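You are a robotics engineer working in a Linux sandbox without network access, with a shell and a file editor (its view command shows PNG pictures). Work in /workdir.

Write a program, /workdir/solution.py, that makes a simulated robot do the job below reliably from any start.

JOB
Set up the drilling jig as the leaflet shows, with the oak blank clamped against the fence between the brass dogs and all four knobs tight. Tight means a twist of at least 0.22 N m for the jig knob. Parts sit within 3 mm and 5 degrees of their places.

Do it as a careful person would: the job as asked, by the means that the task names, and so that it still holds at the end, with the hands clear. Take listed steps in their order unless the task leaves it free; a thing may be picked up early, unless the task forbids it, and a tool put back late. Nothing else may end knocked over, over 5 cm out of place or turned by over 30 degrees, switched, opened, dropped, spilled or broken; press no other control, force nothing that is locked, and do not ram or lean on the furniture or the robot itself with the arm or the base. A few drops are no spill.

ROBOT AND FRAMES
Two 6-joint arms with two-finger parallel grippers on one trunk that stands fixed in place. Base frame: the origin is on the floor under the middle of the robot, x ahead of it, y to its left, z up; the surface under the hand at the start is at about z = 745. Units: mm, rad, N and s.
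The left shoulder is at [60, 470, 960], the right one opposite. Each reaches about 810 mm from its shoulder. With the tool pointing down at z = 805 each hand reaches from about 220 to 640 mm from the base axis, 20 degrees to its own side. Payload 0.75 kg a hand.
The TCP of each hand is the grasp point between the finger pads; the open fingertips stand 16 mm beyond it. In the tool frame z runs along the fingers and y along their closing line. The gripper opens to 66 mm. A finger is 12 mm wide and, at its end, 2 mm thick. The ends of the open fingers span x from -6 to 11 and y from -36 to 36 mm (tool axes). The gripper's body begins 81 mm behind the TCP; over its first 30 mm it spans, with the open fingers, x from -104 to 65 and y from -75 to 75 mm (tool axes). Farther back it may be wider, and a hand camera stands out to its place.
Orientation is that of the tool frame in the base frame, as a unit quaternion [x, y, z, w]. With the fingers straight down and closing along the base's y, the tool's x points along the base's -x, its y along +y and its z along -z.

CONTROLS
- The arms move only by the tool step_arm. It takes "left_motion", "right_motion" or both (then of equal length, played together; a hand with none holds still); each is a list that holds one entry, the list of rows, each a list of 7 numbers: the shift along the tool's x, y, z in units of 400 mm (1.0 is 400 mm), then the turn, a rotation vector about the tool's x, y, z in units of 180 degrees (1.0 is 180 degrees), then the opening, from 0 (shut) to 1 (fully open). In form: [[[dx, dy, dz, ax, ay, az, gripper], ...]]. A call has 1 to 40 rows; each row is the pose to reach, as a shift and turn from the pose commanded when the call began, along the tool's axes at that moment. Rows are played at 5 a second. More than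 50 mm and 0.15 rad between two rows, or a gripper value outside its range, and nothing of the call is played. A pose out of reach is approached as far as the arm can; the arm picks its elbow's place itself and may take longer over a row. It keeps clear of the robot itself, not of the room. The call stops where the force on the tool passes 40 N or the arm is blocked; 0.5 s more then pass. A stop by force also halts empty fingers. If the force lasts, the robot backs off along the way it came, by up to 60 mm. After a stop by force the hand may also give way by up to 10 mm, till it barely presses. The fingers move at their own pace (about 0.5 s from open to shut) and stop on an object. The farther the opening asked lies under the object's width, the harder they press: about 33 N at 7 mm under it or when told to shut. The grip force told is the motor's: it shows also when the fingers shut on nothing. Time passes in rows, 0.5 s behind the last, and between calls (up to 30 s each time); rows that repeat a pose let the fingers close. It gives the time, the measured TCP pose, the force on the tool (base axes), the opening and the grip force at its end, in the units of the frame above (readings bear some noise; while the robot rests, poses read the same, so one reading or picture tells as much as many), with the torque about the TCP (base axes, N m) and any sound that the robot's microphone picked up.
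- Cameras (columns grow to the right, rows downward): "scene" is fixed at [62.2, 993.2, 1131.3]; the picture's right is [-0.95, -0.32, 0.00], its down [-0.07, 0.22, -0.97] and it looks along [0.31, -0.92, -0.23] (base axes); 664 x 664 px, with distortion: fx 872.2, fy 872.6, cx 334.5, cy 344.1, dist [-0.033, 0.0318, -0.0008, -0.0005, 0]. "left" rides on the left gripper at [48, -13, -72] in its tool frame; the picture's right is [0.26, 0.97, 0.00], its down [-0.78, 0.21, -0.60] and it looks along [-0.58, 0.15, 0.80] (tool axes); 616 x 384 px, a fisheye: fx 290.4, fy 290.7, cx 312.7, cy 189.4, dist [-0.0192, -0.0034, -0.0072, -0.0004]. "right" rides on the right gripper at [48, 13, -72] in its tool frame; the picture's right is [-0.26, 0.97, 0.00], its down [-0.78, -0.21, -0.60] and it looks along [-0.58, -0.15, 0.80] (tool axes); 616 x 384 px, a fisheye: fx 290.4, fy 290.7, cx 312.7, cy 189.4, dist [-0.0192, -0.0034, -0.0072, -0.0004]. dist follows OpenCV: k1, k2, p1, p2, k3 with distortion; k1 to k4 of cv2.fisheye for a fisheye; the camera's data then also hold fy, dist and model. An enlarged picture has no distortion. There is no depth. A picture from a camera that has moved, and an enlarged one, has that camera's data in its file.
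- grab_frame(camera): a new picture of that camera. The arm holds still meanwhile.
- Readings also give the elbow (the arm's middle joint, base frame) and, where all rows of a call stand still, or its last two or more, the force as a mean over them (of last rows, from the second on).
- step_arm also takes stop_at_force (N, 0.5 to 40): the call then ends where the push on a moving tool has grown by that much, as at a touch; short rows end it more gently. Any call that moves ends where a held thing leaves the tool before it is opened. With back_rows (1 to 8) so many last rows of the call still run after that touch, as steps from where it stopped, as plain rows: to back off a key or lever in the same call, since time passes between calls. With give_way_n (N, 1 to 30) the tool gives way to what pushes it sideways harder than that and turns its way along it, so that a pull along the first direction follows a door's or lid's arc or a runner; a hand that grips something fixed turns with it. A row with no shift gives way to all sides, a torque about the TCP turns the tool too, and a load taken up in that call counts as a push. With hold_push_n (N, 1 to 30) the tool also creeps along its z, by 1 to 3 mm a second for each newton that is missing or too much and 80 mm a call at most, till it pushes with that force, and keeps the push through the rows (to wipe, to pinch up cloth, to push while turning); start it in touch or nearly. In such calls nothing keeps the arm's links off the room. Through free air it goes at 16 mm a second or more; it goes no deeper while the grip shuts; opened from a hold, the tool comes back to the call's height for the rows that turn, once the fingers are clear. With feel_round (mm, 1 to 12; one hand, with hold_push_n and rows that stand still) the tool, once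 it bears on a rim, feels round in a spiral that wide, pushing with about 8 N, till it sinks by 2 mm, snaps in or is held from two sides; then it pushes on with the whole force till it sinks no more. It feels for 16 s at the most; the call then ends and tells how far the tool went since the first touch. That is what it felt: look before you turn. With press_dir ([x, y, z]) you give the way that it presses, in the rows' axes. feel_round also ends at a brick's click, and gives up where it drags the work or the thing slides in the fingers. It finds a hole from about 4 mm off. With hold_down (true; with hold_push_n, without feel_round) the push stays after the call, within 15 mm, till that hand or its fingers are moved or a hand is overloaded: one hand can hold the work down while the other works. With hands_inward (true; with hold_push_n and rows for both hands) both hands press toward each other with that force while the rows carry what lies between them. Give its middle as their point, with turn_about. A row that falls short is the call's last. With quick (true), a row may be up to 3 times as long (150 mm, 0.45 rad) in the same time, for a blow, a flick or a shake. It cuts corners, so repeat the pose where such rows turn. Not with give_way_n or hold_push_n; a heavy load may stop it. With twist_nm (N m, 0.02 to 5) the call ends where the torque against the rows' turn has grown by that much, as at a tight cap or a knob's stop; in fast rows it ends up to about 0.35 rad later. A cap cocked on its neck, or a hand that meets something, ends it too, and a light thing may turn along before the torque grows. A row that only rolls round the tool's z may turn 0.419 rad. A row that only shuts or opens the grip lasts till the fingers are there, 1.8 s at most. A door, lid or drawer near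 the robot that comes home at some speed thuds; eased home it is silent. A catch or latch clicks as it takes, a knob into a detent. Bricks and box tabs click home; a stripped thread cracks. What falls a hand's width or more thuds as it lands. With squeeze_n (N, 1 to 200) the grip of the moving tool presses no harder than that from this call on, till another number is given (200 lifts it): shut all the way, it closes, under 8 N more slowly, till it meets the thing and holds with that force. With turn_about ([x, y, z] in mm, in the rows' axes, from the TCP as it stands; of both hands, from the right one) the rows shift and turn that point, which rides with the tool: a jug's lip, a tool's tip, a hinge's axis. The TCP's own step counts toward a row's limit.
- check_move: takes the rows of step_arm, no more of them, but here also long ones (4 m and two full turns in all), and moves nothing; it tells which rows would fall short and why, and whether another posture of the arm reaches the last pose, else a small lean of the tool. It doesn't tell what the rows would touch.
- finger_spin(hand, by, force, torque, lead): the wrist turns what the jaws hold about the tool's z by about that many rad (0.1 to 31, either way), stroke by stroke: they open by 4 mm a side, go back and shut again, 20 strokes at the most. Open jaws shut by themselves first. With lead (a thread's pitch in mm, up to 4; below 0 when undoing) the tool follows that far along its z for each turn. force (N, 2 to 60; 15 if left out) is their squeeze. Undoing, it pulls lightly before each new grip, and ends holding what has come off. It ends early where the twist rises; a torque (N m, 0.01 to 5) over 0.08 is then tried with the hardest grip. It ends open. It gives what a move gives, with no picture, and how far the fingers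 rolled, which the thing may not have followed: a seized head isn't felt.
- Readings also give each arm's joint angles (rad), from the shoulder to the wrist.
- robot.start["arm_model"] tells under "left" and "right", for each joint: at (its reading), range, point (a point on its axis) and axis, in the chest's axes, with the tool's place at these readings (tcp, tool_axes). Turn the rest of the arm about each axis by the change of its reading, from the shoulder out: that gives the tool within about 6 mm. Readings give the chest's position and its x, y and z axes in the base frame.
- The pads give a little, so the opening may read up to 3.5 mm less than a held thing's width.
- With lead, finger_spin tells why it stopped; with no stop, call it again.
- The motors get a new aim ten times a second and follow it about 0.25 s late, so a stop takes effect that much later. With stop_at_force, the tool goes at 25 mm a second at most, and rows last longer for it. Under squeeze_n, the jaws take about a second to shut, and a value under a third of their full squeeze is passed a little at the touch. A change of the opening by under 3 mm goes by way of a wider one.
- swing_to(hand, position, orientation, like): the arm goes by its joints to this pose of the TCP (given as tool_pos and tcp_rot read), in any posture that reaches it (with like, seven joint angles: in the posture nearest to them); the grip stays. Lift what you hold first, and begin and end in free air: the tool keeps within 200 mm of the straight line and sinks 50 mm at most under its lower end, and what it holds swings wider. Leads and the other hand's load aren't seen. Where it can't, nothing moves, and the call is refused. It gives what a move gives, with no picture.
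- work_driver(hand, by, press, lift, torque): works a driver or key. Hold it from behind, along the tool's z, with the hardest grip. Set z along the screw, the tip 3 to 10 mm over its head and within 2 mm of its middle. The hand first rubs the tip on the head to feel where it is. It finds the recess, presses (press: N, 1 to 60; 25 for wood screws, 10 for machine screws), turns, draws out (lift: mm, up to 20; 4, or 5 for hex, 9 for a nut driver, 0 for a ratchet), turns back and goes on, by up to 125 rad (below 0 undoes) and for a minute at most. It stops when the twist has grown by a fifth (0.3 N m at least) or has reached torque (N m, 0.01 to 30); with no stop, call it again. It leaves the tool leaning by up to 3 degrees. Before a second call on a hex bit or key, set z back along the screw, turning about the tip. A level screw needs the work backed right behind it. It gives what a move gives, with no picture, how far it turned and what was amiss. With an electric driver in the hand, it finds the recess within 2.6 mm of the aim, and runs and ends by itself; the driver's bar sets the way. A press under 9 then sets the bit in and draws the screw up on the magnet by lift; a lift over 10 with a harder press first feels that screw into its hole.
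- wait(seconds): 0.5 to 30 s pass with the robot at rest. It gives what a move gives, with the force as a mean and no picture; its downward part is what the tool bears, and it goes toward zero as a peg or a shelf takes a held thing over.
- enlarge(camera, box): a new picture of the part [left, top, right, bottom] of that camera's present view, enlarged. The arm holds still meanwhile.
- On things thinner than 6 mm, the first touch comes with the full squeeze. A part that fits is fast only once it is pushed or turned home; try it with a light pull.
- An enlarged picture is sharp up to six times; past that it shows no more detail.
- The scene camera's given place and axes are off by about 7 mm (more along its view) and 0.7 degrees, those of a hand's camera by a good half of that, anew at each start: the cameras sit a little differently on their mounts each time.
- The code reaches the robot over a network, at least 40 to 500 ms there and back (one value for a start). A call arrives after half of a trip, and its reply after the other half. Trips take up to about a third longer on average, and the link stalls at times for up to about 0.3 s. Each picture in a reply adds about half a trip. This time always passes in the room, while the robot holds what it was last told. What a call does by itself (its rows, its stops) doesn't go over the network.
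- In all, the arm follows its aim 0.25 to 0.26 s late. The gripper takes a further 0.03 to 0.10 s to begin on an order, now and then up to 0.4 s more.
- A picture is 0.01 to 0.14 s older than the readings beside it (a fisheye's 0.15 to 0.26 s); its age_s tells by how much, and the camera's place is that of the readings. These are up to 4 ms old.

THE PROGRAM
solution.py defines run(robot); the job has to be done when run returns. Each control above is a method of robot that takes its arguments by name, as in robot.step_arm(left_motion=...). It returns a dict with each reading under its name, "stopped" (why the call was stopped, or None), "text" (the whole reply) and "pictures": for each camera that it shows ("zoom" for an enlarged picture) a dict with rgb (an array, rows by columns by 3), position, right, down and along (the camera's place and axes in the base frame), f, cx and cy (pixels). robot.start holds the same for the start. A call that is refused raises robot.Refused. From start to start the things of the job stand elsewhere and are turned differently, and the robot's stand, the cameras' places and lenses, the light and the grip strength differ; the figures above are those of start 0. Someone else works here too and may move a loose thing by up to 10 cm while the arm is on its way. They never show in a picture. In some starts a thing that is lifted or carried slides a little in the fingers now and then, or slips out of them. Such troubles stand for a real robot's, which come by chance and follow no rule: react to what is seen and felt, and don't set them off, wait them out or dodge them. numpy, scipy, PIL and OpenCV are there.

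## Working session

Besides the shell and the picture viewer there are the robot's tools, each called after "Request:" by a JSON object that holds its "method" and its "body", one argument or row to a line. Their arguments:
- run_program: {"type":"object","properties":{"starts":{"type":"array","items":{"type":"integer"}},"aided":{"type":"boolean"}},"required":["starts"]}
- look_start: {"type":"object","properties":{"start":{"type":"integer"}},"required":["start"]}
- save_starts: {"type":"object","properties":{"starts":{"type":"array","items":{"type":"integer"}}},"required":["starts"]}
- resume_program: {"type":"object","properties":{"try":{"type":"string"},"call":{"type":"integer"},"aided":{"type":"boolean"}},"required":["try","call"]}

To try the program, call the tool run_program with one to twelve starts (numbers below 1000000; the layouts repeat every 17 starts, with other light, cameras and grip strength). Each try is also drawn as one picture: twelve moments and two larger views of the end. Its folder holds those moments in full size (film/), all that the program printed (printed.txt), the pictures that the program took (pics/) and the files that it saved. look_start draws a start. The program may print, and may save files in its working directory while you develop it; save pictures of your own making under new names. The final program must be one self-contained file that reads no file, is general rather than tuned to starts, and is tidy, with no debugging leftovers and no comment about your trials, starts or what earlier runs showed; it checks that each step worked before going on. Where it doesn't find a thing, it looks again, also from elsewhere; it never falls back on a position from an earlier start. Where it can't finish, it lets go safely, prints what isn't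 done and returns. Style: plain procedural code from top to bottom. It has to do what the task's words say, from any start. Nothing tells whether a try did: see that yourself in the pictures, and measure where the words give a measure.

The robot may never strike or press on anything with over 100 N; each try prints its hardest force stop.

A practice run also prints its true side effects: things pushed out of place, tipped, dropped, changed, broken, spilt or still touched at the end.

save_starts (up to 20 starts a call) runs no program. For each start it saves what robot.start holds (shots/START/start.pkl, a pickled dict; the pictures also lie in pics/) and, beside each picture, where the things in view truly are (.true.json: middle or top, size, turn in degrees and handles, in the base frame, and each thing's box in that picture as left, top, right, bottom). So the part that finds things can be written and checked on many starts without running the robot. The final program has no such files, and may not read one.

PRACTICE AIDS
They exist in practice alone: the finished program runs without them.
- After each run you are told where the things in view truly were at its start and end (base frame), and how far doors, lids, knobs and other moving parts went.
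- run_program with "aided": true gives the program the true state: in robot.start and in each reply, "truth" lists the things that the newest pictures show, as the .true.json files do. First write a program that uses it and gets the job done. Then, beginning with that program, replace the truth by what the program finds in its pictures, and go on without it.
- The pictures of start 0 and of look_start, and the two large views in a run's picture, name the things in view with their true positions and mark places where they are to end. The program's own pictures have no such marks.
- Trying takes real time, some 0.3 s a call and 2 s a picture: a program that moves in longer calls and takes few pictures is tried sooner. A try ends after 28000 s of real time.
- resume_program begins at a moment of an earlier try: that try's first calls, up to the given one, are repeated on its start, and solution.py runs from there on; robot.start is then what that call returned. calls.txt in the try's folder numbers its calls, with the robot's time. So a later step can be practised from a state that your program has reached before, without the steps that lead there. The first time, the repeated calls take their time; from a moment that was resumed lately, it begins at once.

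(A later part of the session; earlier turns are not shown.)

```bash
cd /workdir; ls; ls src dev; wc -l src/*.py dev/*.py; cat src/build.sh
```

```text
dev
pics
runs
shots
solution.py
src
start0
v
dev:
__pycache__
calls.py
core.py
ctl.py
det0.pkl
det10.pkl
det11.pkl
det12.pkl
det14.pkl
det15.pkl
det16.pkl
det3.pkl
det4.pkl
det6.pkl
det7.pkl
det8.pkl
dv.py
ex.py
fit0.pkl
fit13.pkl
fit5.pkl
kin.py
show.py
sv0.pkl
sv10.pkl
sv11.pkl
sv12.pkl
sv14.pkl
sv15.pkl
sv16.pkl
sv3.pkl
sv4.pkl
sv6.pkl
sv7.pkl
sv8.pkl
t1.py
t10.py
t11.py
t12.py
t13.py
t14.py
t15.py
t16.py
t17.py
t18.py
t19.py
t2.py
t20.py
t21.py
t22.py
t23.py
t3.py
t4.py
t5.py
t6.py
t7.py
t8.py
t9.py
vis.py
wrap.py

src:
build.sh
p1.py
p2.py
p3.py
p4.py
p5.py
p6.py
p8.py
   230 src/p1.py
   326 src/p2.py
   242 src/p3.py
   108 src/p4.py
   178 src/p5.py
   301 src/p6.py
    36 src/p8.py
    10 dev/calls.py
  1421 dev/core.py
    29 dev/ctl.py
    35 dev/dv.py
    40 dev/ex.py
    43 dev/kin.py
    11 dev/show.py
    10 dev/t1.py
    14 dev/t10.py
    23 dev/t11.py
    17 dev/t12.py
    17 dev/t13.py
    17 dev/t14.py
    13 dev/t15.py
     6 dev/t16.py
    31 dev/t17.py
    39 dev/t18.py
    21 dev/t19.py
    65 dev/t2.py
    13 dev/t20.py
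    21 dev/t21.py
     9 dev/t22.py
    15 dev/t23.py
    19 dev/t3.py
    30 dev/t4.py
    28 dev/t5.py
    31 dev/t6.py
    20 dev/t7.py
     9 dev/t8.py
     6 dev/t9.py
   109 dev/vis.py
    23 dev/wrap.py
  3616 total
#!/bin/bash
cd /workdir/src; cat p[0-9].py > /workdir/dev/core.py
```

```bash
cd /workdir; cat src/p1.py src/p2.py
```

```text
"""Sets up the drilling jig. Lengths are in mm and angles in rad unless a name says degrees.

The hand cameras find the plate, which also serves as the target on which both arms are
calibrated. Each part is then found, grasped, measured in the hand, put in and checked.
"""
import cv2
import numpy as np
from scipy.spatial.transform import Rotation

X, Y, Z = np.eye(3)
DEG = np.pi / 180
TABLE, MAT = 745.0, 756.0

SHOULDER = {'left': np.array([60.0, 470.0, 959.9]), 'right': np.array([60.0, -470.0, 959.9])}
SIGN = {'left': np.array([-1.0, 1, 1, -1, 1, -1]), 'right': np.ones(6)}
UPPER, BEND, FORE, HAND = 305.86, 0.1957, 300.1, 199.7
JOINTS = [0, 1, 3, 4, 5, 6]
LOW = np.array([-3.05, -1.81, 0.50, -3.05, 0.15, -3.05]) + 0.03
HIGH = np.array([3.05, 1.22, 3.10, 3.05, 2.19, 3.05]) - 0.03
LENS = np.array([48.5, 0.0, -73.0])
FULL_OPENING = 66.0

WORLD = {}
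ARMS = {}
PARTS = []


# ---------------------------------------------------------------- geometry

def rot(w):
    return cv2.Rodrigues(np.asarray(w, float))[0]


def turn_of(R):
    return Rotation.from_matrix(R).as_rotvec()


def pose(p=(0, 0, 0), R=None):
    T = np.eye(4)
    T[:3, 3] = p
    if R is not None:
        T[:3, :3] = R
    return T


def spin(angle, axis=Z):
    return pose(R=rot(angle * axis))


def inv(T):
    return pose(-T[:3, :3].T @ T[:3, 3], T[:3, :3].T)


def apply(T, points):
    return np.asarray(points, float) @ T[:3, :3].T + T[:3, 3]


def twist(d):
    return pose(d[:3], rot(d[3:]))


def gap(A, B):
    """Shift and turn that take pose A to pose B, in base axes."""
    return np.r_[B[:3, 3] - A[:3, 3], turn_of(B[:3, :3] @ A[:3, :3].T)]


def shifted(T, d):
    return pose(d) @ T


def heading(T):
    return np.arctan2(T[1, 0], T[0, 0])


def length(v):
    return float(np.linalg.norm(v))


def wrap(angle, period=2 * np.pi):
    return (angle + period / 2) % period - period / 2


def hand_pose(p, yaw=0.0, tilt=0.0, roll=0.0):
    """The camera looks towards yaw; with tilt the fingers lean that way too."""
    return pose(p, rot(yaw * Z) @ rot((np.pi - tilt) * Y) @ rot(roll * X))


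# ---------------------------------------------------------------- arm model

def chain(h, q, jacobian=False):
    base = rot(q[0] * Z)
    fore = base @ rot((q[1] + q[2]) * Y)
    rolled = fore @ rot(q[3] * Z)
    R = rolled @ rot(q[4] * Y) @ rot(q[5] * Z)
    elbow = SHOULDER[h] + UPPER * base @ rot((q[1] + BEND) * Y)[:, 2]
    wrist = elbow + FORE * fore[:, 2]
    T = pose(wrist + HAND * R[:, 2], R)
    if not jacobian:
        return T
    axes = np.array([Z, base[:, 1], base[:, 1], fore[:, 2], rolled[:, 1], R[:, 2]])
    points = np.array([SHOULDER[h], SHOULDER[h], elbow, wrist, wrist, wrist])
    return T, np.vstack([np.cross(axes, T[:3, 3] - points).T, axes.T])


def about(point, d):
    return pose(point) @ twist(d) @ pose(-point)


def set_errors(h, errors):
    """Errors of an arm: six joint offsets, the place of its base and the mount of its camera."""
    ARMS[h].update(errors=errors, base=about(SHOULDER[h], errors[6:12]), mount=about(LENS, errors[12:]))


def true_pose(h, q=None):
    arm = ARMS[h]
    return arm['base'] @ chain(h, (arm['q'] if q is None else q) + arm['errors'][:6])


def joints_for(h, T, slack=0.0):
    """Joint readings at which the tool truly is at T, or None where the arm does not reach."""
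    arm = ARMS[h]
    T = inv(arm['base']) @ T
    w = T[:3, 3] - HAND * T[:3, 2] - SHOULDER[h]
    cosine = (w @ w - UPPER ** 2 - FORE ** 2) / (2 * UPPER * FORE)
    if abs(cosine) >= 1:
        return None
    fold = np.arccos(cosine)
    swing = np.arctan2(w[1], w[0])
    pitch = np.arctan2(np.hypot(w[0], w[1]), w[2]) - np.arctan2(FORE * np.sin(fold), UPPER + FORE * cosine)
    M = (rot(swing * Z) @ rot((pitch + fold) * Y)).T @ T[:3, :3]
    q = np.array([swing, pitch - BEND, fold + BEND, np.arctan2(M[1, 2], M[0, 2]),
                  np.arccos(np.clip(M[2, 2], -1, 1)), np.arctan2(M[2, 1], -M[2, 0])]) - arm['errors'][:6]
    return q if np.all(q > LOW + slack) and np.all(q < HIGH - slack) else None


# ---------------------------------------------------------------- motion

def note(reply):
    """Keep the readings; the tool's finer position sharpens the rounded joint angles."""
    weight = np.r_[[25.0] * 3, [1200.0] * 3]
    for h, arm in ARMS.items():
        q = np.array(reply[h + '_joint angles'])[JOINTS] * SIGN[h]
        read = pose(reply[h + '_tool_pos'], Rotation.from_quat(reply[h + '_tcp_rot']).as_matrix())
        T, J = chain(h, q, True)
        J = J * weight[:, None]
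        arm['q'] = q + np.linalg.solve(J.T @ J + np.eye(6) / 0.0006 ** 2, J.T @ (gap(T, read) * weight))
        arm['width'] = reply[h + '_gripper_width']
    return reply


def begin(robot):
    WORLD.clear()
    PARTS.clear()
    WORLD['robot'] = robot
    for h in SHOULDER:
        ARMS[h] = dict(command=np.array(robot.start['arm_model'][h]['at'])[JOINTS] * SIGN[h],
                       opening=FULL_OPENING, held=None, sightings=[],
                       lag=np.array([[0, -15, -8, 0, 0, 0], [4, 12, 5, 2, 2, 3]]).T / 1000.0,
                       doubt=np.array([np.diag([0.003, 0.001]) ** 2] * 6))
        set_errors(h, np.zeros(18))
    note(robot.start)


def send(h, commands, openings=None, **options):
    """Play joint commands, one a row; steps too long for a row are divided."""
    arm = ARMS[h]
    openings = np.broadcast_to(arm['opening'] if openings is None else openings, len(commands))
    steps, last, before = [], arm['command'], chain(h, arm['command'])
    for q, opening in zip(commands, openings):
        after = chain(h, q)
        d = gap(before, after)
        count = int(max(length(d[:3]) / 44, length(d[3:]) / 0.14)) + 1
        steps += [(last + (q - last) * (k + 1) / count, opening) for k in range(count)]
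        last, before = q, after
    for first in range(0, len(steps), 40):
        origin, rows = inv(chain(h, arm['command'])), []
        for q, opening in steps[first:first + 40]:
            D = origin @ chain(h, q)
            rows.append(np.r_[D[:3, 3] / 400, turn_of(D[:3, :3]) / np.pi, opening / FULL_OPENING].tolist())
        reply = note(WORLD['robot'].step_arm(**{h + '_motion': [rows]}, **options))
        arm.update(command=q, opening=float(opening))
        if reply['stopped']:
            break
    return reply


def learn_lag(h, way, travelled):
    """Track each joint's sag and its friction band from how far it stays behind its command."""
    arm = ARMS[h]
    surprise = arm['command'] - arm['q'] - arm['lag'][:, 0] - way * arm['lag'][:, 1]
    for j in np.flatnonzero(way):
        row = np.array([1.0, way[j]])
        loaded = j in (1, 2)
        doubt = arm['doubt'][j] + np.diag([0.0002 + (0.006 if loaded else 0.001) * travelled, 0.0001 + 0.001 * loaded * travelled]) ** 2
        gain = doubt @ row / (row @ doubt @ row + 0.003 ** 2)
        arm['lag'][j] += gain * surprise[j]
        arm['lag'][j, 1] = np.clip(arm['lag'][j, 1], 0.0015, 0.03)
        arm['doubt'][j] = doubt - np.outer(gain, row @ doubt)


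def lead(h, start, targets, pace):
    """Commands that take the joints through the targets, each leading by its friction band."""
    commands, way = [], np.zeros(6)
    for q in targets:
        way = np.where(np.abs(q - start) > 0.0005, np.sign(q - start), 0)
        d = gap(chain(h, start), chain(h, q))
        count = int(max(length(d[:3]), length(d[3:]) * 260, np.abs(q - start).max() * 130) / pace) + 1
        ahead = ARMS[h]['lag'][:, 0] + way * ARMS[h]['lag'][:, 1]
        commands += [start + (q - start) * (k + 1) / count + ahead for k in range(count)]
        start = q
    return commands, way


def drive(h, targets, pace=35.0, opening=None, free=True, rest=1):
    """Move through joint targets at about pace mm a row. Free: nothing is touched on the way."""
    start = ARMS[h]['q']
    commands, way = lead(h, start, targets, pace)
    reply = send(h, commands + commands[-1:] * rest, opening)
    if free and not reply['stopped']:
        moved = ARMS[h]['q'] - (targets[-2] if len(targets) > 1 else start)
        learn_lag(h, way * (way * moved > 0.0004), min(1.0, length(ARMS[h]['q'] - start)))
    return reply


def resync(h, q):
    """Go to joint angles by an absolute order, after which the commanded pose is known exactly."""
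    T = chain(h, q)
    note(WORLD['robot'].swing_to(hand=h, position=T[:3, 3].tolist(), like=np.insert(q * SIGN[h], 2, 0).tolist(),
                                 orientation=Rotation.from_matrix(T[:3, :3]).as_quat().tolist()))
    ARMS[h]['command'] = q


# ---------------------------------------------------------------- shapes
# A part's frame lies in the middle of its underside, x along its length. An edge point is a
# row of: position, direction, the normals of its two faces and the way out of the part.

def edge_line(a, b, first, second, out, step):
    a, b = np.array(a, float), np.array(b, float)
    count = max(3, int(length(b - a) / step))
    points = a + (np.arange(count)[:, None] + 0.5) / count * (b - a)
    return np.hstack([points, np.tile(np.r_[(b - a) / length(b - a), first, second, out], (count, 1))])


def edge_ring(centre, radius, face=Z, hole=False, count=20):
    angles = np.arange(count) * 2 * np.pi / count
    radial = np.c_[np.cos(angles), np.sin(angles), 0 * angles]
    faces = np.tile(face, (count, 1))
    rest = (0 * radial, -radial) if hole else (radial, radial + faces)
    return np.hstack([centre + radius * radial, np.cross(Z, radial), faces, *rest])


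def edge_box(half_x, half_y, height, step):
    half, rows = np.array([half_x, half_y, height / 2]), []
    for k in range(3):
        i, j = (k + 1) % 3, (k + 2) % 3
        along = np.eye(3)[k] * (half[k] - 1)
        for first in (np.eye(3)[i], -np.eye(3)[i]):
            for second in (np.eye(3)[j], -np.eye(3)[j]):
                middle = height / 2 * Z + (first + second) * (half - 0.15)
                rows.append(edge_line(middle - along, middle + along, first, second, first + second, step))
    return np.vstack(rows)


def edge_rim(centre, half_x, half_y, step, sign):
    corners = np.array(centre) + np.array([[-1, -1, 0], [1, -1, 0], [1, 1, 0], [-1, 1, 0]]) * [half_x, half_y, 0]
    return np.vstack([edge_line(corners[k], corners[(k + 1) % 4], Z, 0 * Z, sign * out, step)
                      for k, out in enumerate((-Y, X, Y, -X))])


def edge_holes(places, radius, height):
    return [edge_ring(np.array([x, 0, z]), radius, face, True, 12) for x in places for z, face in ((height, Z), (0, -Z))]


def knob_outline(z, face):
    angles = np.arange(48) * np.pi / 24
    radius = 18.6 + 2.3 * np.cos(6 * angles)
    points = np.c_[radius * np.cos(angles), radius * np.sin(angles), 0 * angles + z]
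    along = np.roll(points, -1, 0) - np.roll(points, 1, 0)
    along /= np.linalg.norm(along, axis=1)[:, None]
    out = np.cross(along, Z)
    return np.hstack([points, along, np.tile(face, (48, 1)), out, out])


STUDS = [(70, -120, 79), (70, 120, 79), (-22, -55, 75), (-22, 55, 75)]

# edges; rods (x, y, radius, bottom, top) whose outline depends on the view;
# solids (x, y, half length, half width or 0 if round, bottom, top); period of the part's symmetry
SHAPES = {
    'plate': dict(edges=np.vstack([edge_rim((0, 0, 30), 99.85, 149.85, 7, 1), edge_rim((29, 0, 30), 25.6, 25.6, 4, -1)]
                                  + [edge_ring(np.array([x, side * y, 30]), radius, Z, True)
                                     for x, y, radius in ((30, 90.2, 9.9), (-70, 55, 8.45)) for side in (-1, 1)]),
                  rods=[(x, y, 4, 33, top - 2) for x, y, top in STUDS],
                  solids=[(0, 0, 100, 150, 0, 30)] + [(x, y, 4, 0, 30, top) for x, y, top in STUDS],
                  period=2 * np.pi),
    'strip': dict(edges=edge_box(50, 4, 8, 4), rods=[], solids=[(0, 0, 50, 4, 0, 8)], period=np.pi),
    'insert': dict(edges=edge_box(25, 25, 18, 3), rods=[], solids=[(0, 0, 25, 25, 0, 18)], period=np.pi / 2),
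    'fence': dict(edges=np.vstack([edge_box(150, 14, 36, 6)] + edge_holes((-120, 120), 4.9, 36)), rods=[],
                  solids=[(0, 0, 150, 14, 0, 36)], period=np.pi),
    'blank': dict(edges=edge_box(80, 25, 18, 4), rods=[], solids=[(0, 0, 80, 25, 0, 18)], period=np.pi),
    'arm': dict(edges=np.vstack([edge_box(60, 12, 14, 4)] + edge_holes((0, -48), 5.1, 14)), rods=[],
                solids=[(0, 0, 60, 12, 0, 14)], period=2 * np.pi),
    'dog': dict(edges=np.vstack([edge_ring(39.6 * Z, 9.1), edge_ring(0.4 * Z, 9.1, -Z)]), rods=[(0, 0, 9.5, 3, 37)],
                solids=[(0, 0, 9.5, 0, 0, 40)], period=0),
    'post': dict(edges=np.vstack([edge_ring(36 * Z, 7.9), edge_ring(0.3 * Z, 7.8, -Z), edge_ring(43.6 * Z, 4.2, count=10)]),
                 rods=[(0, 0, 8, 2, 34), (0, 0, 4.4, 37, 43)], solids=[(0, 0, 8, 0, 0, 36), (0, 0, 4.4, 0, 36, 45)], period=0),
    'washer': dict(edges=np.vstack([edge_ring(2 * Z, 12, count=32), edge_ring(0 * Z, 12, -Z, count=32)] + edge_holes((0,), 4.5, 2)),
                   rods=[], solids=[(0, 0, 12, 0, 0, 2)], period=0),
    'knob': dict(edges=np.vstack([knob_outline(21.6, Z), knob_outline(12.5, -Z), edge_ring(23 * Z, 5.8, Z, True, 24),
                                  edge_ring(23 * Z, 4.2, Z, True, 16), edge_ring(0 * Z, 10.5, -Z)]),
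                 rods=[(0, 0, 10.5, 1, 9)], solids=[(0, 0, 10.5, 0, 0, 12), (0, 0, 20.5, 0, 12, 23)], period=np.pi / 3),
}

# cross-sections of a finger in the tool frame: z, least x, greatest x, inner and outer y beyond half the opening
FINGER = np.array([[16, -2.5, 7.8, 0, 2], [0, -9.5, 12, 0.5, 10], [-27, -21, 19, 3, 23],
                   [-41, -27, 28, 4, 28], [-62, -27, 28, 4, 28]], float)


def outline(kind, eye):
    """The edge points of a part that face an eye (in the part's frame), and which are on its silhouette."""
    rows = [SHAPES[kind]['edges']]
    for x, y, radius, bottom, top in SHAPES[kind]['rods']:
        towards = np.array([eye[0] - x, eye[1] - y, 0])
        if length(towards) > radius + 1:
            for side in (-1, 1):
                out = rot(side * np.arccos(radius / length(towards)) * Z) @ towards / length(towards)
                foot = np.array([x, y, 0]) + radius * out
                rows.append(edge_line(foot + bottom * Z, foot + top * Z, towards / length(towards), 0 * Z, out, 2.5))
    rows = np.vstack(rows)
    sight = eye - rows[:, :3]
    sight /= np.linalg.norm(sight, axis=1)[:, None]
    first, second = (sight * rows[:, 6:9]).sum(1), (sight * rows[:, 9:12]).sum(1)
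    seen = np.maximum(first, second) > 0.08
    if kind == 'knob':
        at_grip = rows[:, :2] + sight[:, :2] * ((14 - rows[:, 2:3]) / np.maximum(sight[:, 2:], 0.05))
        seen &= (rows[:, 2] > 12) | (np.linalg.norm(at_grip, axis=1) > 20)
    return rows[seen], (np.minimum(first, second) <= 0.0)[seen]


def shadowed(points, eye, things):
    """Which points the eye cannot see behind the solids of the given (kind, pose) pairs."""
    hidden = np.zeros(len(points), bool)
    for kind, T in things:
        local = inv(T)
        origin = apply(local, eye)
        ray = apply(local, points) - origin + 1e-9
        for x, y, half_x, half_y, bottom, top in SHAPES[kind]['solids']:
            reach = np.array([half_x, half_y or half_x]) + 0.7
            a = (np.r_[[x, y] - reach, bottom + 0.4] - origin) / ray
            b = (np.r_[[x, y] + reach, top - 0.4] - origin) / ray
            enter, leave = np.minimum(a, b).max(1), np.maximum(a, b).min(1)
            hidden |= (enter < leave) & (enter < 0.99) & (leave > 0)
    return hidden


# ---------------------------------------------------------------- pictures

def project(view, points):
    Q = apply(inv(view['camera']), points)
    radius = np.hypot(Q[..., 0], Q[..., 1]) + 1e-9
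    angle = np.arctan2(radius, Q[..., 2])
    square, k = np.minimum(angle * angle, 1.5), view['dist']
    scale = angle * (1 + square * (k[0] + square * (k[1] + square * (k[2] + square * k[3])))) / radius
    return np.stack([Q[..., 0] * scale * view['f'] + view['cx'], Q[..., 1] * scale * view['fy'] + view['cy']], -1)


def sample(image, uv, outside=0):
    uv = np.asarray(uv, np.float32)
    if uv.ndim == 2:
        return sample(image, uv[None], outside)[0]
    return cv2.remap(image, uv[..., 0], uv[..., 1], cv2.INTER_LINEAR, borderValue=outside)


def aim_view(view):
    view['tool'] = true_pose(view['hand'], view['q'])
    view['camera'] = view['tool'] @ ARMS[view['hand']]['mount'] @ ARMS[view['hand']]['lens']


def past_fingers(view):
    mask = cv2.erode((cv2.blur(view['rgb'].max(2), (5, 5)) > 6).astype(np.uint8), np.ones((9, 9), np.uint8))
    for side in (-1, 1):
        corners = [project(view, apply(view['tool'], [[x, side * (view['width'] / 2 + y), z + 0.7]
                                                     for x in (x0 - 1, x1 + 1) for y in (y0 - 0.8, y1 + 1)]))
                   for z, x0, x1, y0, y1 in FINGER]
        for pair in zip(corners, corners[1:]):
            cv2.fillConvexPoly(mask, cv2.convexHull(np.round(np.vstack(pair)).astype(np.int32)), 0)
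    return mask


def make_view(h, picture):
    """A picture with its camera's calibrated pose and a mask of the pixels that show the room."""
    arm = ARMS[h]
    view = {key: picture[key] for key in ('rgb', 'f', 'fy', 'cx', 'cy', 'dist')}
    axes = Rotation.from_matrix(np.array([picture['right'], picture['down'], picture['along']]).T).as_matrix()
    T, J = chain(h, arm['q'], True)
    lens = arm.setdefault('lens', inv(T) @ pose(picture['position'], axes))
    arm['q'] = arm['q'] + np.linalg.solve(J, gap(T, pose(picture['position'], axes) @ inv(lens)))
    view.update(hand=h, q=arm['q'], width=arm['width'])
    aim_view(view)
    dark = (cv2.GaussianBlur(view['rgb'], (0, 0), 1).max(2) < 66).astype(np.uint8)
    labels = cv2.connectedComponents(cv2.morphologyEx(dark, cv2.MORPH_OPEN, np.ones((3, 3), np.uint8)))[1]
    border = np.unique(np.r_[labels[-1], labels[:, 0], labels[:, -1]])
    blocked = np.isin(labels, border[border > 0]).astype(np.uint8)
    view['clear'] = 1 - cv2.dilate(blocked, np.ones((7, 7), np.uint8))
    view['open'] = past_fingers(view)
    return view


def look(h):
    return make_view(h, WORLD['robot'].grab_frame(camera=h)['pictures'][h])


def ramp(value, zero, one):
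    return np.clip((value - zero) / (one - zero), 0, 1)


def likeness(view, kind):
    """For each pixel, from 0 to 1, how well its colour, taken relative to the mat's, suits a kind of thing."""
    image = cv2.GaussianBlur(view['rgb'], (0, 0), 0.8).astype(np.float32)
    if kind == 'plate':
        pale = image.min(2)
        return ramp(pale / np.percentile(pale[view['clear'] > 0], 88), 0.66, 0.86).astype(np.float32)
    red, green, blue = np.log(image / ARMS[view['hand']]['tint'] + 0.03).transpose(2, 0, 1)
    light, warm, yellow = (red + green + blue) / 3, red - green, green - blue
    crimson, brass = ramp(warm - yellow, 0.35, 0.65), ramp(yellow - 0.5 * warm, 0.3, 0.5)
    oak = ramp(yellow, 0.1, 0.18) * ramp(warm, 0.08, 0.16) * ramp(warm, 0.46, 0.38) * (1 - brass)
    return {'mat': lambda: ramp(np.hypot(warm, yellow), 0.11, 0.06) * ramp(np.abs(light), 0.55, 0.4),
            'arm': lambda: crimson,
            'dog': lambda: brass,
            'post': lambda: ramp(-warm - yellow, 0.35, 0.7),
            'fence': lambda: ramp(warm, 0.26, 0.37) * (1 - crimson) * (1 - brass),
            'knob': lambda: ramp(-light, 0.35, 0.65) * ramp(np.hypot(warm - 0.08, yellow), 0.3, 0.18),
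            'washer': lambda: ramp(warm - yellow, 0.04, 0.1) * ramp(np.abs(warm + yellow), 0.17, 0.09) * ramp(light, -0.6, -0.4),
            }.get(kind, lambda: oak)().astype(np.float32)


def mask_for(view, kind):
    """The black knobs cannot be told from the fingers by colour, so they use the fingers' known shape."""
    return view['open' if kind == 'knob' else 'clear']


def edge_offsets(image, mask, uv, normal, reach, signed):
    """How far along its normal each edge point lies from the nearest strong edge of the picture,
    whether there is one, and how much brighter its inner side is (from -1 to 1)."""
    steps = np.arange(-reach - 1.5, reach + 1.51, 0.5)
    line = uv[:, None] + steps[None, :, None] * normal[:, None]
    along = np.c_[-normal[:, 1], normal[:, 0]][:, None]
    profile = (sample(image, line - along) + sample(image, line) + sample(image, line + along)) / 3
    change = profile[:, :-4] - profile[:, 4:]
    strength = np.maximum(change, 0) * 60 if signed else np.linalg.norm(change, axis=2) / 2
    middle, steps = strength[:, 1:-1], steps[3:-3]
    peak = (middle >= strength[:, :-2]) & (middle > strength[:, 2:]) & (sample(mask, line[:, 3:-3]) > 0)
    score = peak * np.minimum(middle, 40) * np.exp(-(steps / reach) ** 2)
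    best, rows = score.argmax(1), np.arange(len(uv))
    a, b, c = (strength[rows, best + k] for k in range(3))
    glare = 0 * b if signed else np.tanh(change[rows, best + 1].mean(1) / 60)
    return steps[best] + 0.25 * (a - c) / np.minimum(a - 2 * b + c, -1e-6), (score.max(1) > 0) & (b > 5), glare


def edge_terms(kind, T, view, image, reach, others):
    """Offsets of a part's edges in one view, and their derivatives by a twist in the part's frame
    and by glare, which widens whatever is bright. A grey image is a colour's likeness."""
    eye = view['camera'][:3, 3]
    rows, rim = outline(kind, apply(inv(T), eye))
    rows = rows[rim] if image.ndim == 2 else rows
    points = apply(T, rows[:, :3])
    uv = project(view, points)
    mask = mask_for(view, kind)
    keep = (sample(mask, uv) > 0) & (uv.min(1) > 3) & np.all(uv < np.array(mask.shape[::-1]) - 4, 1)
    keep &= ~shadowed(points, eye, others)
    if not keep.any():
        return np.zeros((0, 7)), np.zeros(0), np.zeros(0, bool), len(rows)
    total, rows, points, uv = len(rows), rows[keep], points[keep], uv[keep]
    slope = np.stack([(project(view, points + 0.1 * T[:3, k]) - uv) / 0.1 for k in range(3)], 2)
    along, out = (np.einsum('nij,nj->ni', slope, rows[:, k:k + 3]) for k in (3, 12))
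    normal = np.c_[-along[:, 1], along[:, 0]] / (np.linalg.norm(along, axis=1)[:, None] + 1e-9)
    normal *= np.where((normal * out).sum(1) < 0, -1, 1)[:, None]
    pull = np.einsum('ni,nij->nj', normal, slope)
    offsets, found, glare = edge_offsets(image, mask, uv, normal, reach, image.ndim == 2)
    return np.c_[pull, np.cross(rows[:, :3], pull), glare], offsets, found, total


def fit(kind, start, views, spread, reaches, others=(), frame=None, by_colour=0):
    """Fit a part's edges to the views. Spread: how far (mm, degrees) it may lie from the start, in
    the axes of frame (the base's by default). The first by_colour rounds use the colour's outline."""
    axes = start[:3, :3] if frame is None else frame[:3, :3].T @ start[:3, :3]
    root = np.diag([0, 0, 0, 0, 0, 0, 1 / 0.4])
    root[:6, :6] = np.kron(np.eye(2), axes) / (np.array(spread) * [1, 1, 1, DEG, DEG, DEG])[:, None]
    prior, T = root.T @ root, start
    images = [likeness(view, kind) for view in views] if by_colour else None
    for k, reach in enumerate(reaches):
        if k == by_colour:
            images = [view['rgb'].astype(np.float32) for view in views]
        terms = [edge_terms(kind, T, view, image, reach, others) for view, image in zip(views, images)]
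        J, offsets, found = (np.concatenate([term[n] for term in terms]) for n in range(3))
        away = inv(start) @ T
        away, d = np.r_[away[:3, 3], turn_of(away[:3, :3]), 0], np.zeros(7)
        for width in (1.0, 0.5, 0.3, 0.25, 0.25):
            weight = found / (1 + ((offsets - J @ d) / (width * reach)) ** 2) ** 2 / (0.3 * reach) ** 2
            information = J.T @ (J * weight[:, None]) + prior
            d = np.linalg.solve(information, J.T @ (weight * offsets) - prior @ away)
        T = T @ twist(d[:6])
    good = int((found & (np.abs(offsets - J @ d) < 0.9)).sum())
    return dict(pose=T, good=good, match=good / max(len(found), 1), seen=len(found) / max(sum(t[3] for t in terms), 1),
                covariance=np.linalg.inv(information)[:6, :6], glare=d[6])


def from_above(views, kind, z, low, high, cell):
    """A map of the colour's likeness on the level z, averaged over the views, and how often each cell is seen."""
    xs, ys = np.meshgrid(np.arange(low[0], high[0], cell), np.arange(low[1], high[1], cell))
    points = np.stack([xs, ys, 0 * xs + z], -1)
    total, count = np.zeros(xs.shape, np.float32), np.zeros(xs.shape, np.float32)
    for view in views:
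        uv = project(view, points)
        sight = view['camera'][:3, 3] - points
        weight = sample(mask_for(view, kind), uv) * (sight[..., 2] / np.linalg.norm(sight, axis=2)) ** 4
        total += weight * sample(likeness(view, kind), uv)
        count += weight
    return total / np.maximum(count, 1e-6), count


def footprint(half_x, half_y, yaw, cell, rim):
    """A kernel that averages over a rectangle (or disc) and subtracts the mean of a rim around it."""
    size = int((np.hypot(half_x, half_y) + 1.5 * rim) / cell) + 1
    xs, ys = np.meshgrid(*[np.arange(-size, size + 1) * cell] * 2)
    u, v = xs * np.cos(yaw) + ys * np.sin(yaw), ys * np.cos(yaw) - xs * np.sin(yaw)
    beyond = np.maximum(np.abs(u) - half_x, np.abs(v) - half_y) if half_y else np.hypot(u, v) - half_x
    inside, around = (beyond < 0) & (beyond > -2 * rim), (beyond > 0.2 * rim) & (beyond < 1.2 * rim)
    return (inside / inside.sum() - 0.7 * around / around.sum()).astype(np.float32)


def peaks(image, half_x, half_y, yaws, low, cell, rim, most, least):
    """The best places (score, x, y, yaw) for a footprint in a map."""
    scores = np.array([cv2.filter2D(image, -1, footprint(half_x, half_y, yaw, cell, rim), borderType=cv2.BORDER_CONSTANT)
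                       for yaw in yaws])
    best, found = scores.max(0), []
    while len(found) < most and best.max() > least:
        row, column = np.unravel_index(best.argmax(), best.shape)
        found.append((float(best[row, column]), low[0] + column * cell, low[1] + row * cell, yaws[scores[:, row, column].argmax()]))
        cv2.circle(best, (int(column), int(row)), int(max(0.6 * half_x, 20) / cell), -1.0, -1)
    return found


def search_plate(view, others=()):
    """Find the plate anywhere in a view, also with a camera that is some degrees off."""
    low, high = (250, -650), (800, 350)
    pale, count = from_above([view], 'plate', MAT + 30, low, high, 5)
    pale = np.where(count > 0.02, pale, 0.5).astype(np.float32)
    fits = []
    for _, x, y, yaw in peaks(pale, 100, 150, np.arange(-36, 37, 6) * DEG, low, 5, 22, 4, 0.2):
        for dx, dy in ((0, 0), (15, 0), (-15, 0), (30, 0), (-30, 0), (0, 20), (0, -20)):
            start = pose([x + dx, y + dy, MAT], rot(yaw * Z))
            fits.append(fit('plate', start, [view], (40, 40, 20, 4, 4, 8), (24, 18, 14, 10, 7, 5, 4, 3, 2, 2), others, by_colour=5))
            if fits[-1]['match'] > 0.7 and fits[-1]['good'] > 120:
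                return fits[-1]
    best = max(fits, key=lambda f: f['good'], default=None)
    return best if best and best['match'] > 0.55 and best['good'] > 70 else None
```

```bash
cd /workdir; cat src/p3.py src/p4.py
```

```text
# ---------------------------------------------------------------- clearance and travel

MAP_LOW, MAP_SIZE = np.array([50, -950]), (1700, 900)


def block(low, high, step):
    """Points on the faces of a box."""
    grid = np.stack(np.meshgrid(*[np.linspace(a, b, int((b - a) / step) + 2) for a, b in zip(low, high)]), -1).reshape(-1, 3)
    return grid[np.any(np.isclose(grid, low) | np.isclose(grid, high), 1)]


def finger_points():
    slices = []
    for z in np.r_[np.arange(16, -30, -2.0), np.arange(-30, -63, -4.0)]:
        x0, x1, y0, y1 = (np.interp(-z, -FINGER[:, 0], FINGER[:, k]) for k in range(1, 5))
        ring = block((x0, y0, 0), (x1, y1, 9), 4)
        slices.append(ring[np.isclose(ring[:, 2], 3)] * [1, 1, 0] + z * Z)
    return np.vstack(slices)


ONE_FINGER = finger_points()
BODY = np.vstack([block((-22, -75, -111), (22, 75, -68), 10), block((22, -26, -111), (65, 26, -81), 9),
                  block((38, -25, -90), (60, 25, -68), 7), block((-104, -30, -125), (-22, 30, -81), 10),
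                  block((-38, -40, -240), (38, 40, -111), 14)])


def fingers(opening):
    one = ONE_FINGER + opening / 2 * Y
    return np.vstack([one, one * [1, -1, 1]])


def solid_corners(solid):
    x, y, half_x, half_y, bottom, top = solid
    if half_y:
        rim = np.array([[-1, -1], [1, -1], [1, 1], [-1, 1]]) * [half_x, half_y]
    else:
        rim = half_x * np.c_[np.cos(np.arange(16) * np.pi / 8), np.sin(np.arange(16) * np.pi / 8)]
    return np.vstack([np.c_[rim + [x, y], np.full(len(rim), z)] for z in (bottom, top)])


def part_points(kind):
    shape = SHAPES[kind]
    return np.vstack([shape['edges'][:, :3]] + [solid_corners(solid) for solid in shape['solids']])


def things(*left_out):
    """Kind and pose of the plate and of every part that lies somewhere known."""
    return [(p['kind'], p['pose']) for p in [WORLD['plate']] + PARTS
            if p['pose'] is not None and not any(p is other for other in left_out)]


def raise_map(heights, corners, z):
    hull = cv2.convexHull((corners[:, :2] - MAP_LOW).astype(np.float32))[:, 0]
    x0, y0 = np.maximum(hull.min(0).astype(int) - 1, 0)
    x1, y1 = np.maximum(hull.max(0).astype(int) + 2, 0)
    window = heights[y0:y1, x0:x1]
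    if window.size:
        inside = np.zeros(window.shape, np.uint8)
        cv2.fillConvexPoly(inside, np.round((hull - [x0, y0]) * 16).astype(np.int32), 1, shift=4)
        np.maximum(window, inside * np.float32(z), out=window)


def height_map(items, leaflet=True):
    """How high the room reaches over each square millimetre, with the given things in it."""
    heights = np.full(MAP_SIZE, TABLE, np.float32)
    heights[:, :170 - MAP_LOW[0]] = 840
    (x0, y0), (x1, y1) = WORLD['mat']
    raise_map(heights, np.array([[x0, y0], [x1, y0], [x1, y1], [x0, y1]]), MAT)
    for rise in range(0, 280 * leaflet, 10):
        foot, middle = x1 + 5 + 0.55 * rise, (y0 + y1) / 2
        raise_map(heights, np.array([[x, middle + y] for x in (foot, foot + 200) for y in (-230, 230)]), TABLE + rise + 10)
    for kind, T in items:
        for solid in SHAPES[kind]['solids']:
            corners = apply(T, solid_corners(solid))
            raise_map(heights, corners, corners[:, 2].max())
    return heights


def widened(heights, margin):
    return cv2.dilate(heights, cv2.getStructuringElement(cv2.MORPH_ELLIPSE, (2 * margin + 1,) * 2))


def headroom(heights, points):
    cells = np.clip(np.round(points[:, :2] - MAP_LOW).astype(int), 0, np.array(MAP_SIZE[::-1]) - 1)
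    return float((points[:, 2] - heights[cells[:, 1], cells[:, 0]]).min())


def joints_near(h, T):
    """Joints for T, or for the nearest pose towards the shoulder that the arm reaches."""
    back = (SHOULDER[h] - T[:3, 3]) * [1, 1, 0]
    for distance in (0, 4, 8, 14, 20, 30, 45):
        q = joints_for(h, shifted(T, back / length(back) * distance))
        if q is not None:
            return q
    return None


def moving_points(h):
    arm = ARMS[h]
    points = [fingers(arm['opening'])[::4], BODY[::2]]
    if arm['held']:
        points.append(apply(arm['held']['grip'], part_points(arm['held']['kind'])))
    return np.vstack(points)


def travel(h, goal, opening=None):
    """Rise as far as the way needs, swing across by the joints and sink onto the goal pose."""
    arm, other = ARMS[h], 'left' if h == 'right' else 'right'
    if not ARMS[other].get('parked'):
        park(other)
    arm['parked'] = False
    return cross(h, goal, opening)


def cross(h, goal, opening=None):
    arm = ARMS[h]
    heights, points, start = widened(height_map(things()), 12), moving_points(h), true_pose(h)
    last, route = joints_near(h, goal), None
    if last is None:
        return False
    lowest = min(start[2, 3], goal[2, 3])
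    for level in lowest + np.arange(0, 260, 15):
        up, down = (joints_near(h, shifted(T, max(level - T[2, 3], 0) * Z)) for T in (start, goal))
        if up is None or down is None:
            continue
        route = [up, down, last]
        count = int(np.abs(down - up).max() / 0.04) + 2
        if all(headroom(heights, apply(true_pose(h, up + (down - up) * s), points)) > 14 for s in np.linspace(0, 1, count)):
            break
    route = [q for q, before in zip(route or [last], [arm['q']] + (route or [])) if np.abs(q - before).max() > 0.002]
    if not route:
        return True
    return not drive(h, route, 26.0 if arm['held'] else 38.0, opening)['stopped']


def park(h):
    side = np.sign(SHOULDER[h][1])
    cross(h, hand_pose([300, side * 440, 990], -side * 10 * DEG))
    ARMS[h]['parked'] = True


# ---------------------------------------------------------------- calibration

def viewpoint(h, target, distance, yaw, tilt, roll=0.0):
    """The tool pose from which the camera sees the target in the free space above the fingers."""
    T = hand_pose(target, yaw, tilt, roll)
    side = 13 * np.sign(-SHOULDER[h][1])
    return T @ pose(-(LENS + side * Y) - distance * np.array([-0.33, -side * 0.007, 0.94]))


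def bearing(h, point):
    return np.arctan2(point[1] - SHOULDER[h][1], point[0] - SHOULDER[h][0])


def add_sighting(view, found):
    relative = inv(view['camera']) @ found['pose']
    back = inv(relative)
    carry = np.block([[back[:3, :3], np.cross(back[:3, 3], back[:3, :3].T).T], [np.zeros((3, 3)), back[:3, :3]]])
    noise = carry @ np.diag([0.15] * 3 + [0.0005] * 3) ** 2 @ carry.T
    covariance = found['covariance'] + noise
    arm = ARMS[view['hand']]
    arm['sightings'].append((view['q'], arm['lens'] @ relative, np.linalg.cholesky(np.linalg.inv(covariance)).T))


def solve_errors():
    """Find the errors of both arms, and the plate's place, that explain all sightings of the plate."""
    scale = np.array([0.04] * 6 + [4.0] * 3 + [0.007] * 3 + [5.0] * 3 + [0.007] * 3)
    plate = WORLD['plate']

    def residuals(x):
        plate['pose'] = pose([x[0], x[1], MAT], rot(x[2] * Z))
        back, rows = inv(plate['pose']), [x[3:]]
        for h, errors in zip(ARMS, x[3:].reshape(2, 18)):
            set_errors(h, errors * scale)
            for q, relative, root in ARMS[h]['sightings']:
                D = back @ true_pose(h, q) @ ARMS[h]['mount'] @ relative
                row = root @ np.r_[D[:3, 3], cv2.Rodrigues(D[:3, :3])[0].ravel()]
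                rows.append(row)
        return np.concatenate(rows)

    x = np.concatenate([[*plate['pose'][:2, 3], heading(plate['pose'])]] + [arm['errors'] / scale for arm in ARMS.values()])
    for _ in range(3):
        r = residuals(x)
        J = np.array([(residuals(x + 1e-3 * e) - r) / 1e-3 for e in np.eye(len(x))]).T
        x = x - np.linalg.lstsq(J, r, rcond=None)[0]
    return np.linalg.norm(residuals(x)[36:].reshape(-1, 6), axis=1)


def calibration_poses(h, count):
    """Reachable, clear and widely differing poses from which an arm's camera sees the plate."""
    random = np.random.default_rng(1)
    centre = apply(WORLD['plate']['pose'], [0, 0, 30])
    heights, points = widened(height_map(things()), 25), moving_points(h)
    options = []
    for _ in range(2500):
        target = centre + random.uniform([-50, -70, 0], [30, 70, 0])
        T = viewpoint(h, target, random.uniform(190, 380), bearing(h, centre) + random.uniform(-100, 100) * DEG,
                      random.uniform(-30, 48) * DEG, random.uniform(-28, 28) * DEG)
        q = joints_for(h, T, 0.08)
        if q is not None and 900 < T[2, 3] < 1060 and T[0, 3] > 260 and abs(q[3]) < 1.2 and headroom(heights, apply(T, points)) > 55:
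            options.append((q, T))
    weight, chosen = np.array([3, 2, 1.5, 1.2, 1.5, 0.8]), [ARMS[h]['q']]
    poses = []
    while options and len(poses) < count:
        q, T = options.pop(int(np.argmax([min(length((q - c) * weight) for c in chosen) for q, _ in options])))
        chosen.append(q)
        poses.append((q, T))
    return poses


def calibrate(h, count):
    arm, views = ARMS[h], []
    poses = calibration_poses(h, count)
    while poses:
        travel(h, poses.pop(int(np.argmin([np.abs(q - arm['q']).max() for q, _ in poses])))[1])
        view = look(h)
        found = fit('plate', WORLD['plate']['pose'], [view], (15, 15, 15, 3, 3, 3), (16, 10, 6, 4, 3, 2, 2), by_colour=3)
        if found['match'] < 0.7:
            found = search_plate(view)
        if found and found['good'] > 60:
            add_sighting(view, found)
            misfit = solve_errors()
        views.append(view)
    return views


def inspect(h, target, distance, yaw=0.0):
    """Go where the camera sees the target from about that far, as steeply as the reach allows, and look."""
    heights, points = widened(height_map(things()), 12), moving_points(h)
    for tilt in (-15, -5, 5, 15, 25, 35, 45):
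        for turn in (0, 0.5, 1):
            T = viewpoint(h, target, distance, yaw + turn * wrap(bearing(h, target) - yaw), tilt * DEG)
            if joints_for(h, T, 0.03) is not None and headroom(heights, apply(T, points)) > 20:
                travel(h, T)
                return look(h)
    return None


def nearer_hand(point):
    return 'left' if point[1] > 0 else 'right'


# ---------------------------------------------------------------- finding things

MAT_HALF = np.array([170.0, 400.0])
STOCK = {'fence': 1, 'blank': 1, 'insert': 1, 'arm': 2, 'dog': 2, 'post': 2, 'knob': 4, 'washer': 4}


def learn_tint(h, views):
    """The mat's colour in one camera, taken from all round the plate."""
    band = apply(WORLD['plate']['pose'], [[x, side * y, 0] for x in range(-200, 100, 10) for y in (175, 240, 310) for side in (-1, 1)])
    colours = []
    for view in views:
        uv = project(view, band)
        colours.append(sample(view['rgb'], uv)[sample(view['clear'], uv) > 0])
    ARMS[h]['tint'] = np.median(np.vstack(colours), 0).astype(np.float32)


def measure_mat(views):
    low, high = WORLD['mat'] + [[-120], [120]]
    green, count = from_above(views, 'mat', MAT, low, high, 3)
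    green = np.where(count > 0.02, green, 0.4).astype(np.float32)
    for _, x, y, _ in peaks(green, MAT_HALF[0] - 3, MAT_HALF[1] - 3, [0.0], low, 3, 12, 1, 0.2):
        WORLD['mat'] = np.array([x, y]) + [-MAT_HALF, MAT_HALF]


def rests(kind):
    """The ways a part can lie on a level surface: its pose about the middle of its footprint, the
    footprint's half sizes and its height."""
    solids = np.array(SHAPES[kind]['solids'])
    half_x, half_y, height = solids[:, 2].max(), solids[:, 3].max(), solids[:, 5].max()
    ways = [(pose(), half_x, half_y, height)]
    if kind == 'washer':
        ways.insert(0, (pose(8 * Z), half_x, half_y, height + 16))
    if kind in ('dog', 'post'):
        ways.append((pose([-height / 2, 0, half_x], rot(np.pi / 2 * Y)), height / 2, half_x, 2 * half_x))
    if kind in ('arm', 'fence', 'blank', 'insert'):
        ways.append((pose([0, height / 2, half_y], rot(np.pi / 2 * X)), half_x, height / 2, 2 * half_y))
    return ways


def middle_of(kind, T):
    return apply(T, SHAPES[kind]['solids'][-1][5] / 2 * Z)


def best_views(kind, T, views, count):
    def worth(view):
        uv = project(view, apply(T, SHAPES[kind]['edges'][::3, :3]))
        return (sample(mask_for(view, kind), uv) > 0).mean() / length(view['camera'][:3, 3] - T[:3, 3])
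    return [view for view in sorted(views, key=worth)[::-1][:count] if worth(view) > 0]


def filled(kind, T, views, others):
    """How much of the part's supposed picture has its colour."""
    points = np.vstack([solid_corners(solid) for solid in SHAPES[kind]['solids']])
    centre = points.mean(0)
    points = apply(T, np.vstack([centre + (points - centre) * share for share in (0.45, 0.6, 0.75)]))
    values = []
    for view in views:
        uv = project(view, points)
        seen = (sample(mask_for(view, kind), uv) > 0) & ~shadowed(points, view['camera'][:3, 3], others)
        values += list(sample(likeness(view, kind), uv)[seen])
    return float(np.mean(values)) if values else 0.0


def try_place(kind, start, views, others, level):
    """Fit a part from a rough pose; level: it lies flat on what is under it."""
    spread = (15, 15, 0.7, 0.4, 0.4, 15) if level else (15, 15, 6, 15, 15, 15)
    size = 290 / min(length(view['camera'][:3, 3] - start[:3, 3]) for view in views)
    found = fit(kind, start, views, spread, (max(10, 8 * size), 7, 5, 3, 3, 2, 2), others, by_colour=3)
    found['score'] = found['match'] * min(1, found['good'] / 25) - (0 if level else 0.06)
    return found


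def search(kind, views, low, high, others, most):
    """Up to so many parts of a kind within a rectangle of the table, the surest first."""
    ground = height_map([(k, T) for k, T in others if k == 'plate'], False)
    candidates, period = [], SHAPES[kind]['period']
    for way, (rest, half_x, half_y, height) in enumerate(rests(kind)):
        colour = from_above(views, kind, MAT - 3 + height / 2, low, high, 2)[0]
        yaws = np.arange(0, np.pi / 2 if half_x == half_y else np.pi, min(0.3, 8 / half_x)) if half_y else [0.0]
        for _, x, y, yaw in peaks(colour, half_x, half_y, yaws, low, 2, 6, most + 3, 0.25):
            floor = -headroom(ground, np.array([[x, y, 0]]))
            for flip in (0, np.pi) if half_y and (kind == 'post' or period > 4) else (0, period / 2) if kind == 'knob' else (0,):
                start = pose([x, y, floor], rot((yaw + flip) * Z)) @ rest
                near = best_views(kind, start, views, 3)
                if not near or floor > MAT + 31:
                    continue
                found = try_place(kind, start, near, others, True)
                if found['match'] < 0.85 and len(near) > 1 and kind != 'washer':
                    found = max(found, try_place(kind, start, near, others, False), key=lambda f: f['score'])
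                found['score'] *= min(1.0, filled(kind, found['pose'], near, others) / 0.6) * (0.95 if way else 1)
                candidates.append(found)
    chosen = []
    for found in sorted(candidates, key=lambda f: -f['score']):
        taken = [middle_of(k, T) for k, T in others if k == kind] + [middle_of(kind, f['pose']) for f in chosen]
        if found['score'] > 0.45 and all(length(middle_of(kind, found['pose']) - p) > 16 for p in taken):
            chosen.append(found)
    return chosen[:most]


def add_strips():
    """The washers lie in pairs on thin strips of wood, which the fingers have to miss."""
    washers = [p['pose'][:3, 3] for p in PARTS if p['kind'] == 'washer' and p['pose'] is not None]
    for k, a in enumerate(washers):
        for b in washers[:k]:
            if length(a - b) < 85:
                PARTS.append(dict(kind='strip', pose=pose([*(a + b)[:2] / 2, MAT], rot(np.arctan2(*(a - b)[1::-1]) * Z))))
```

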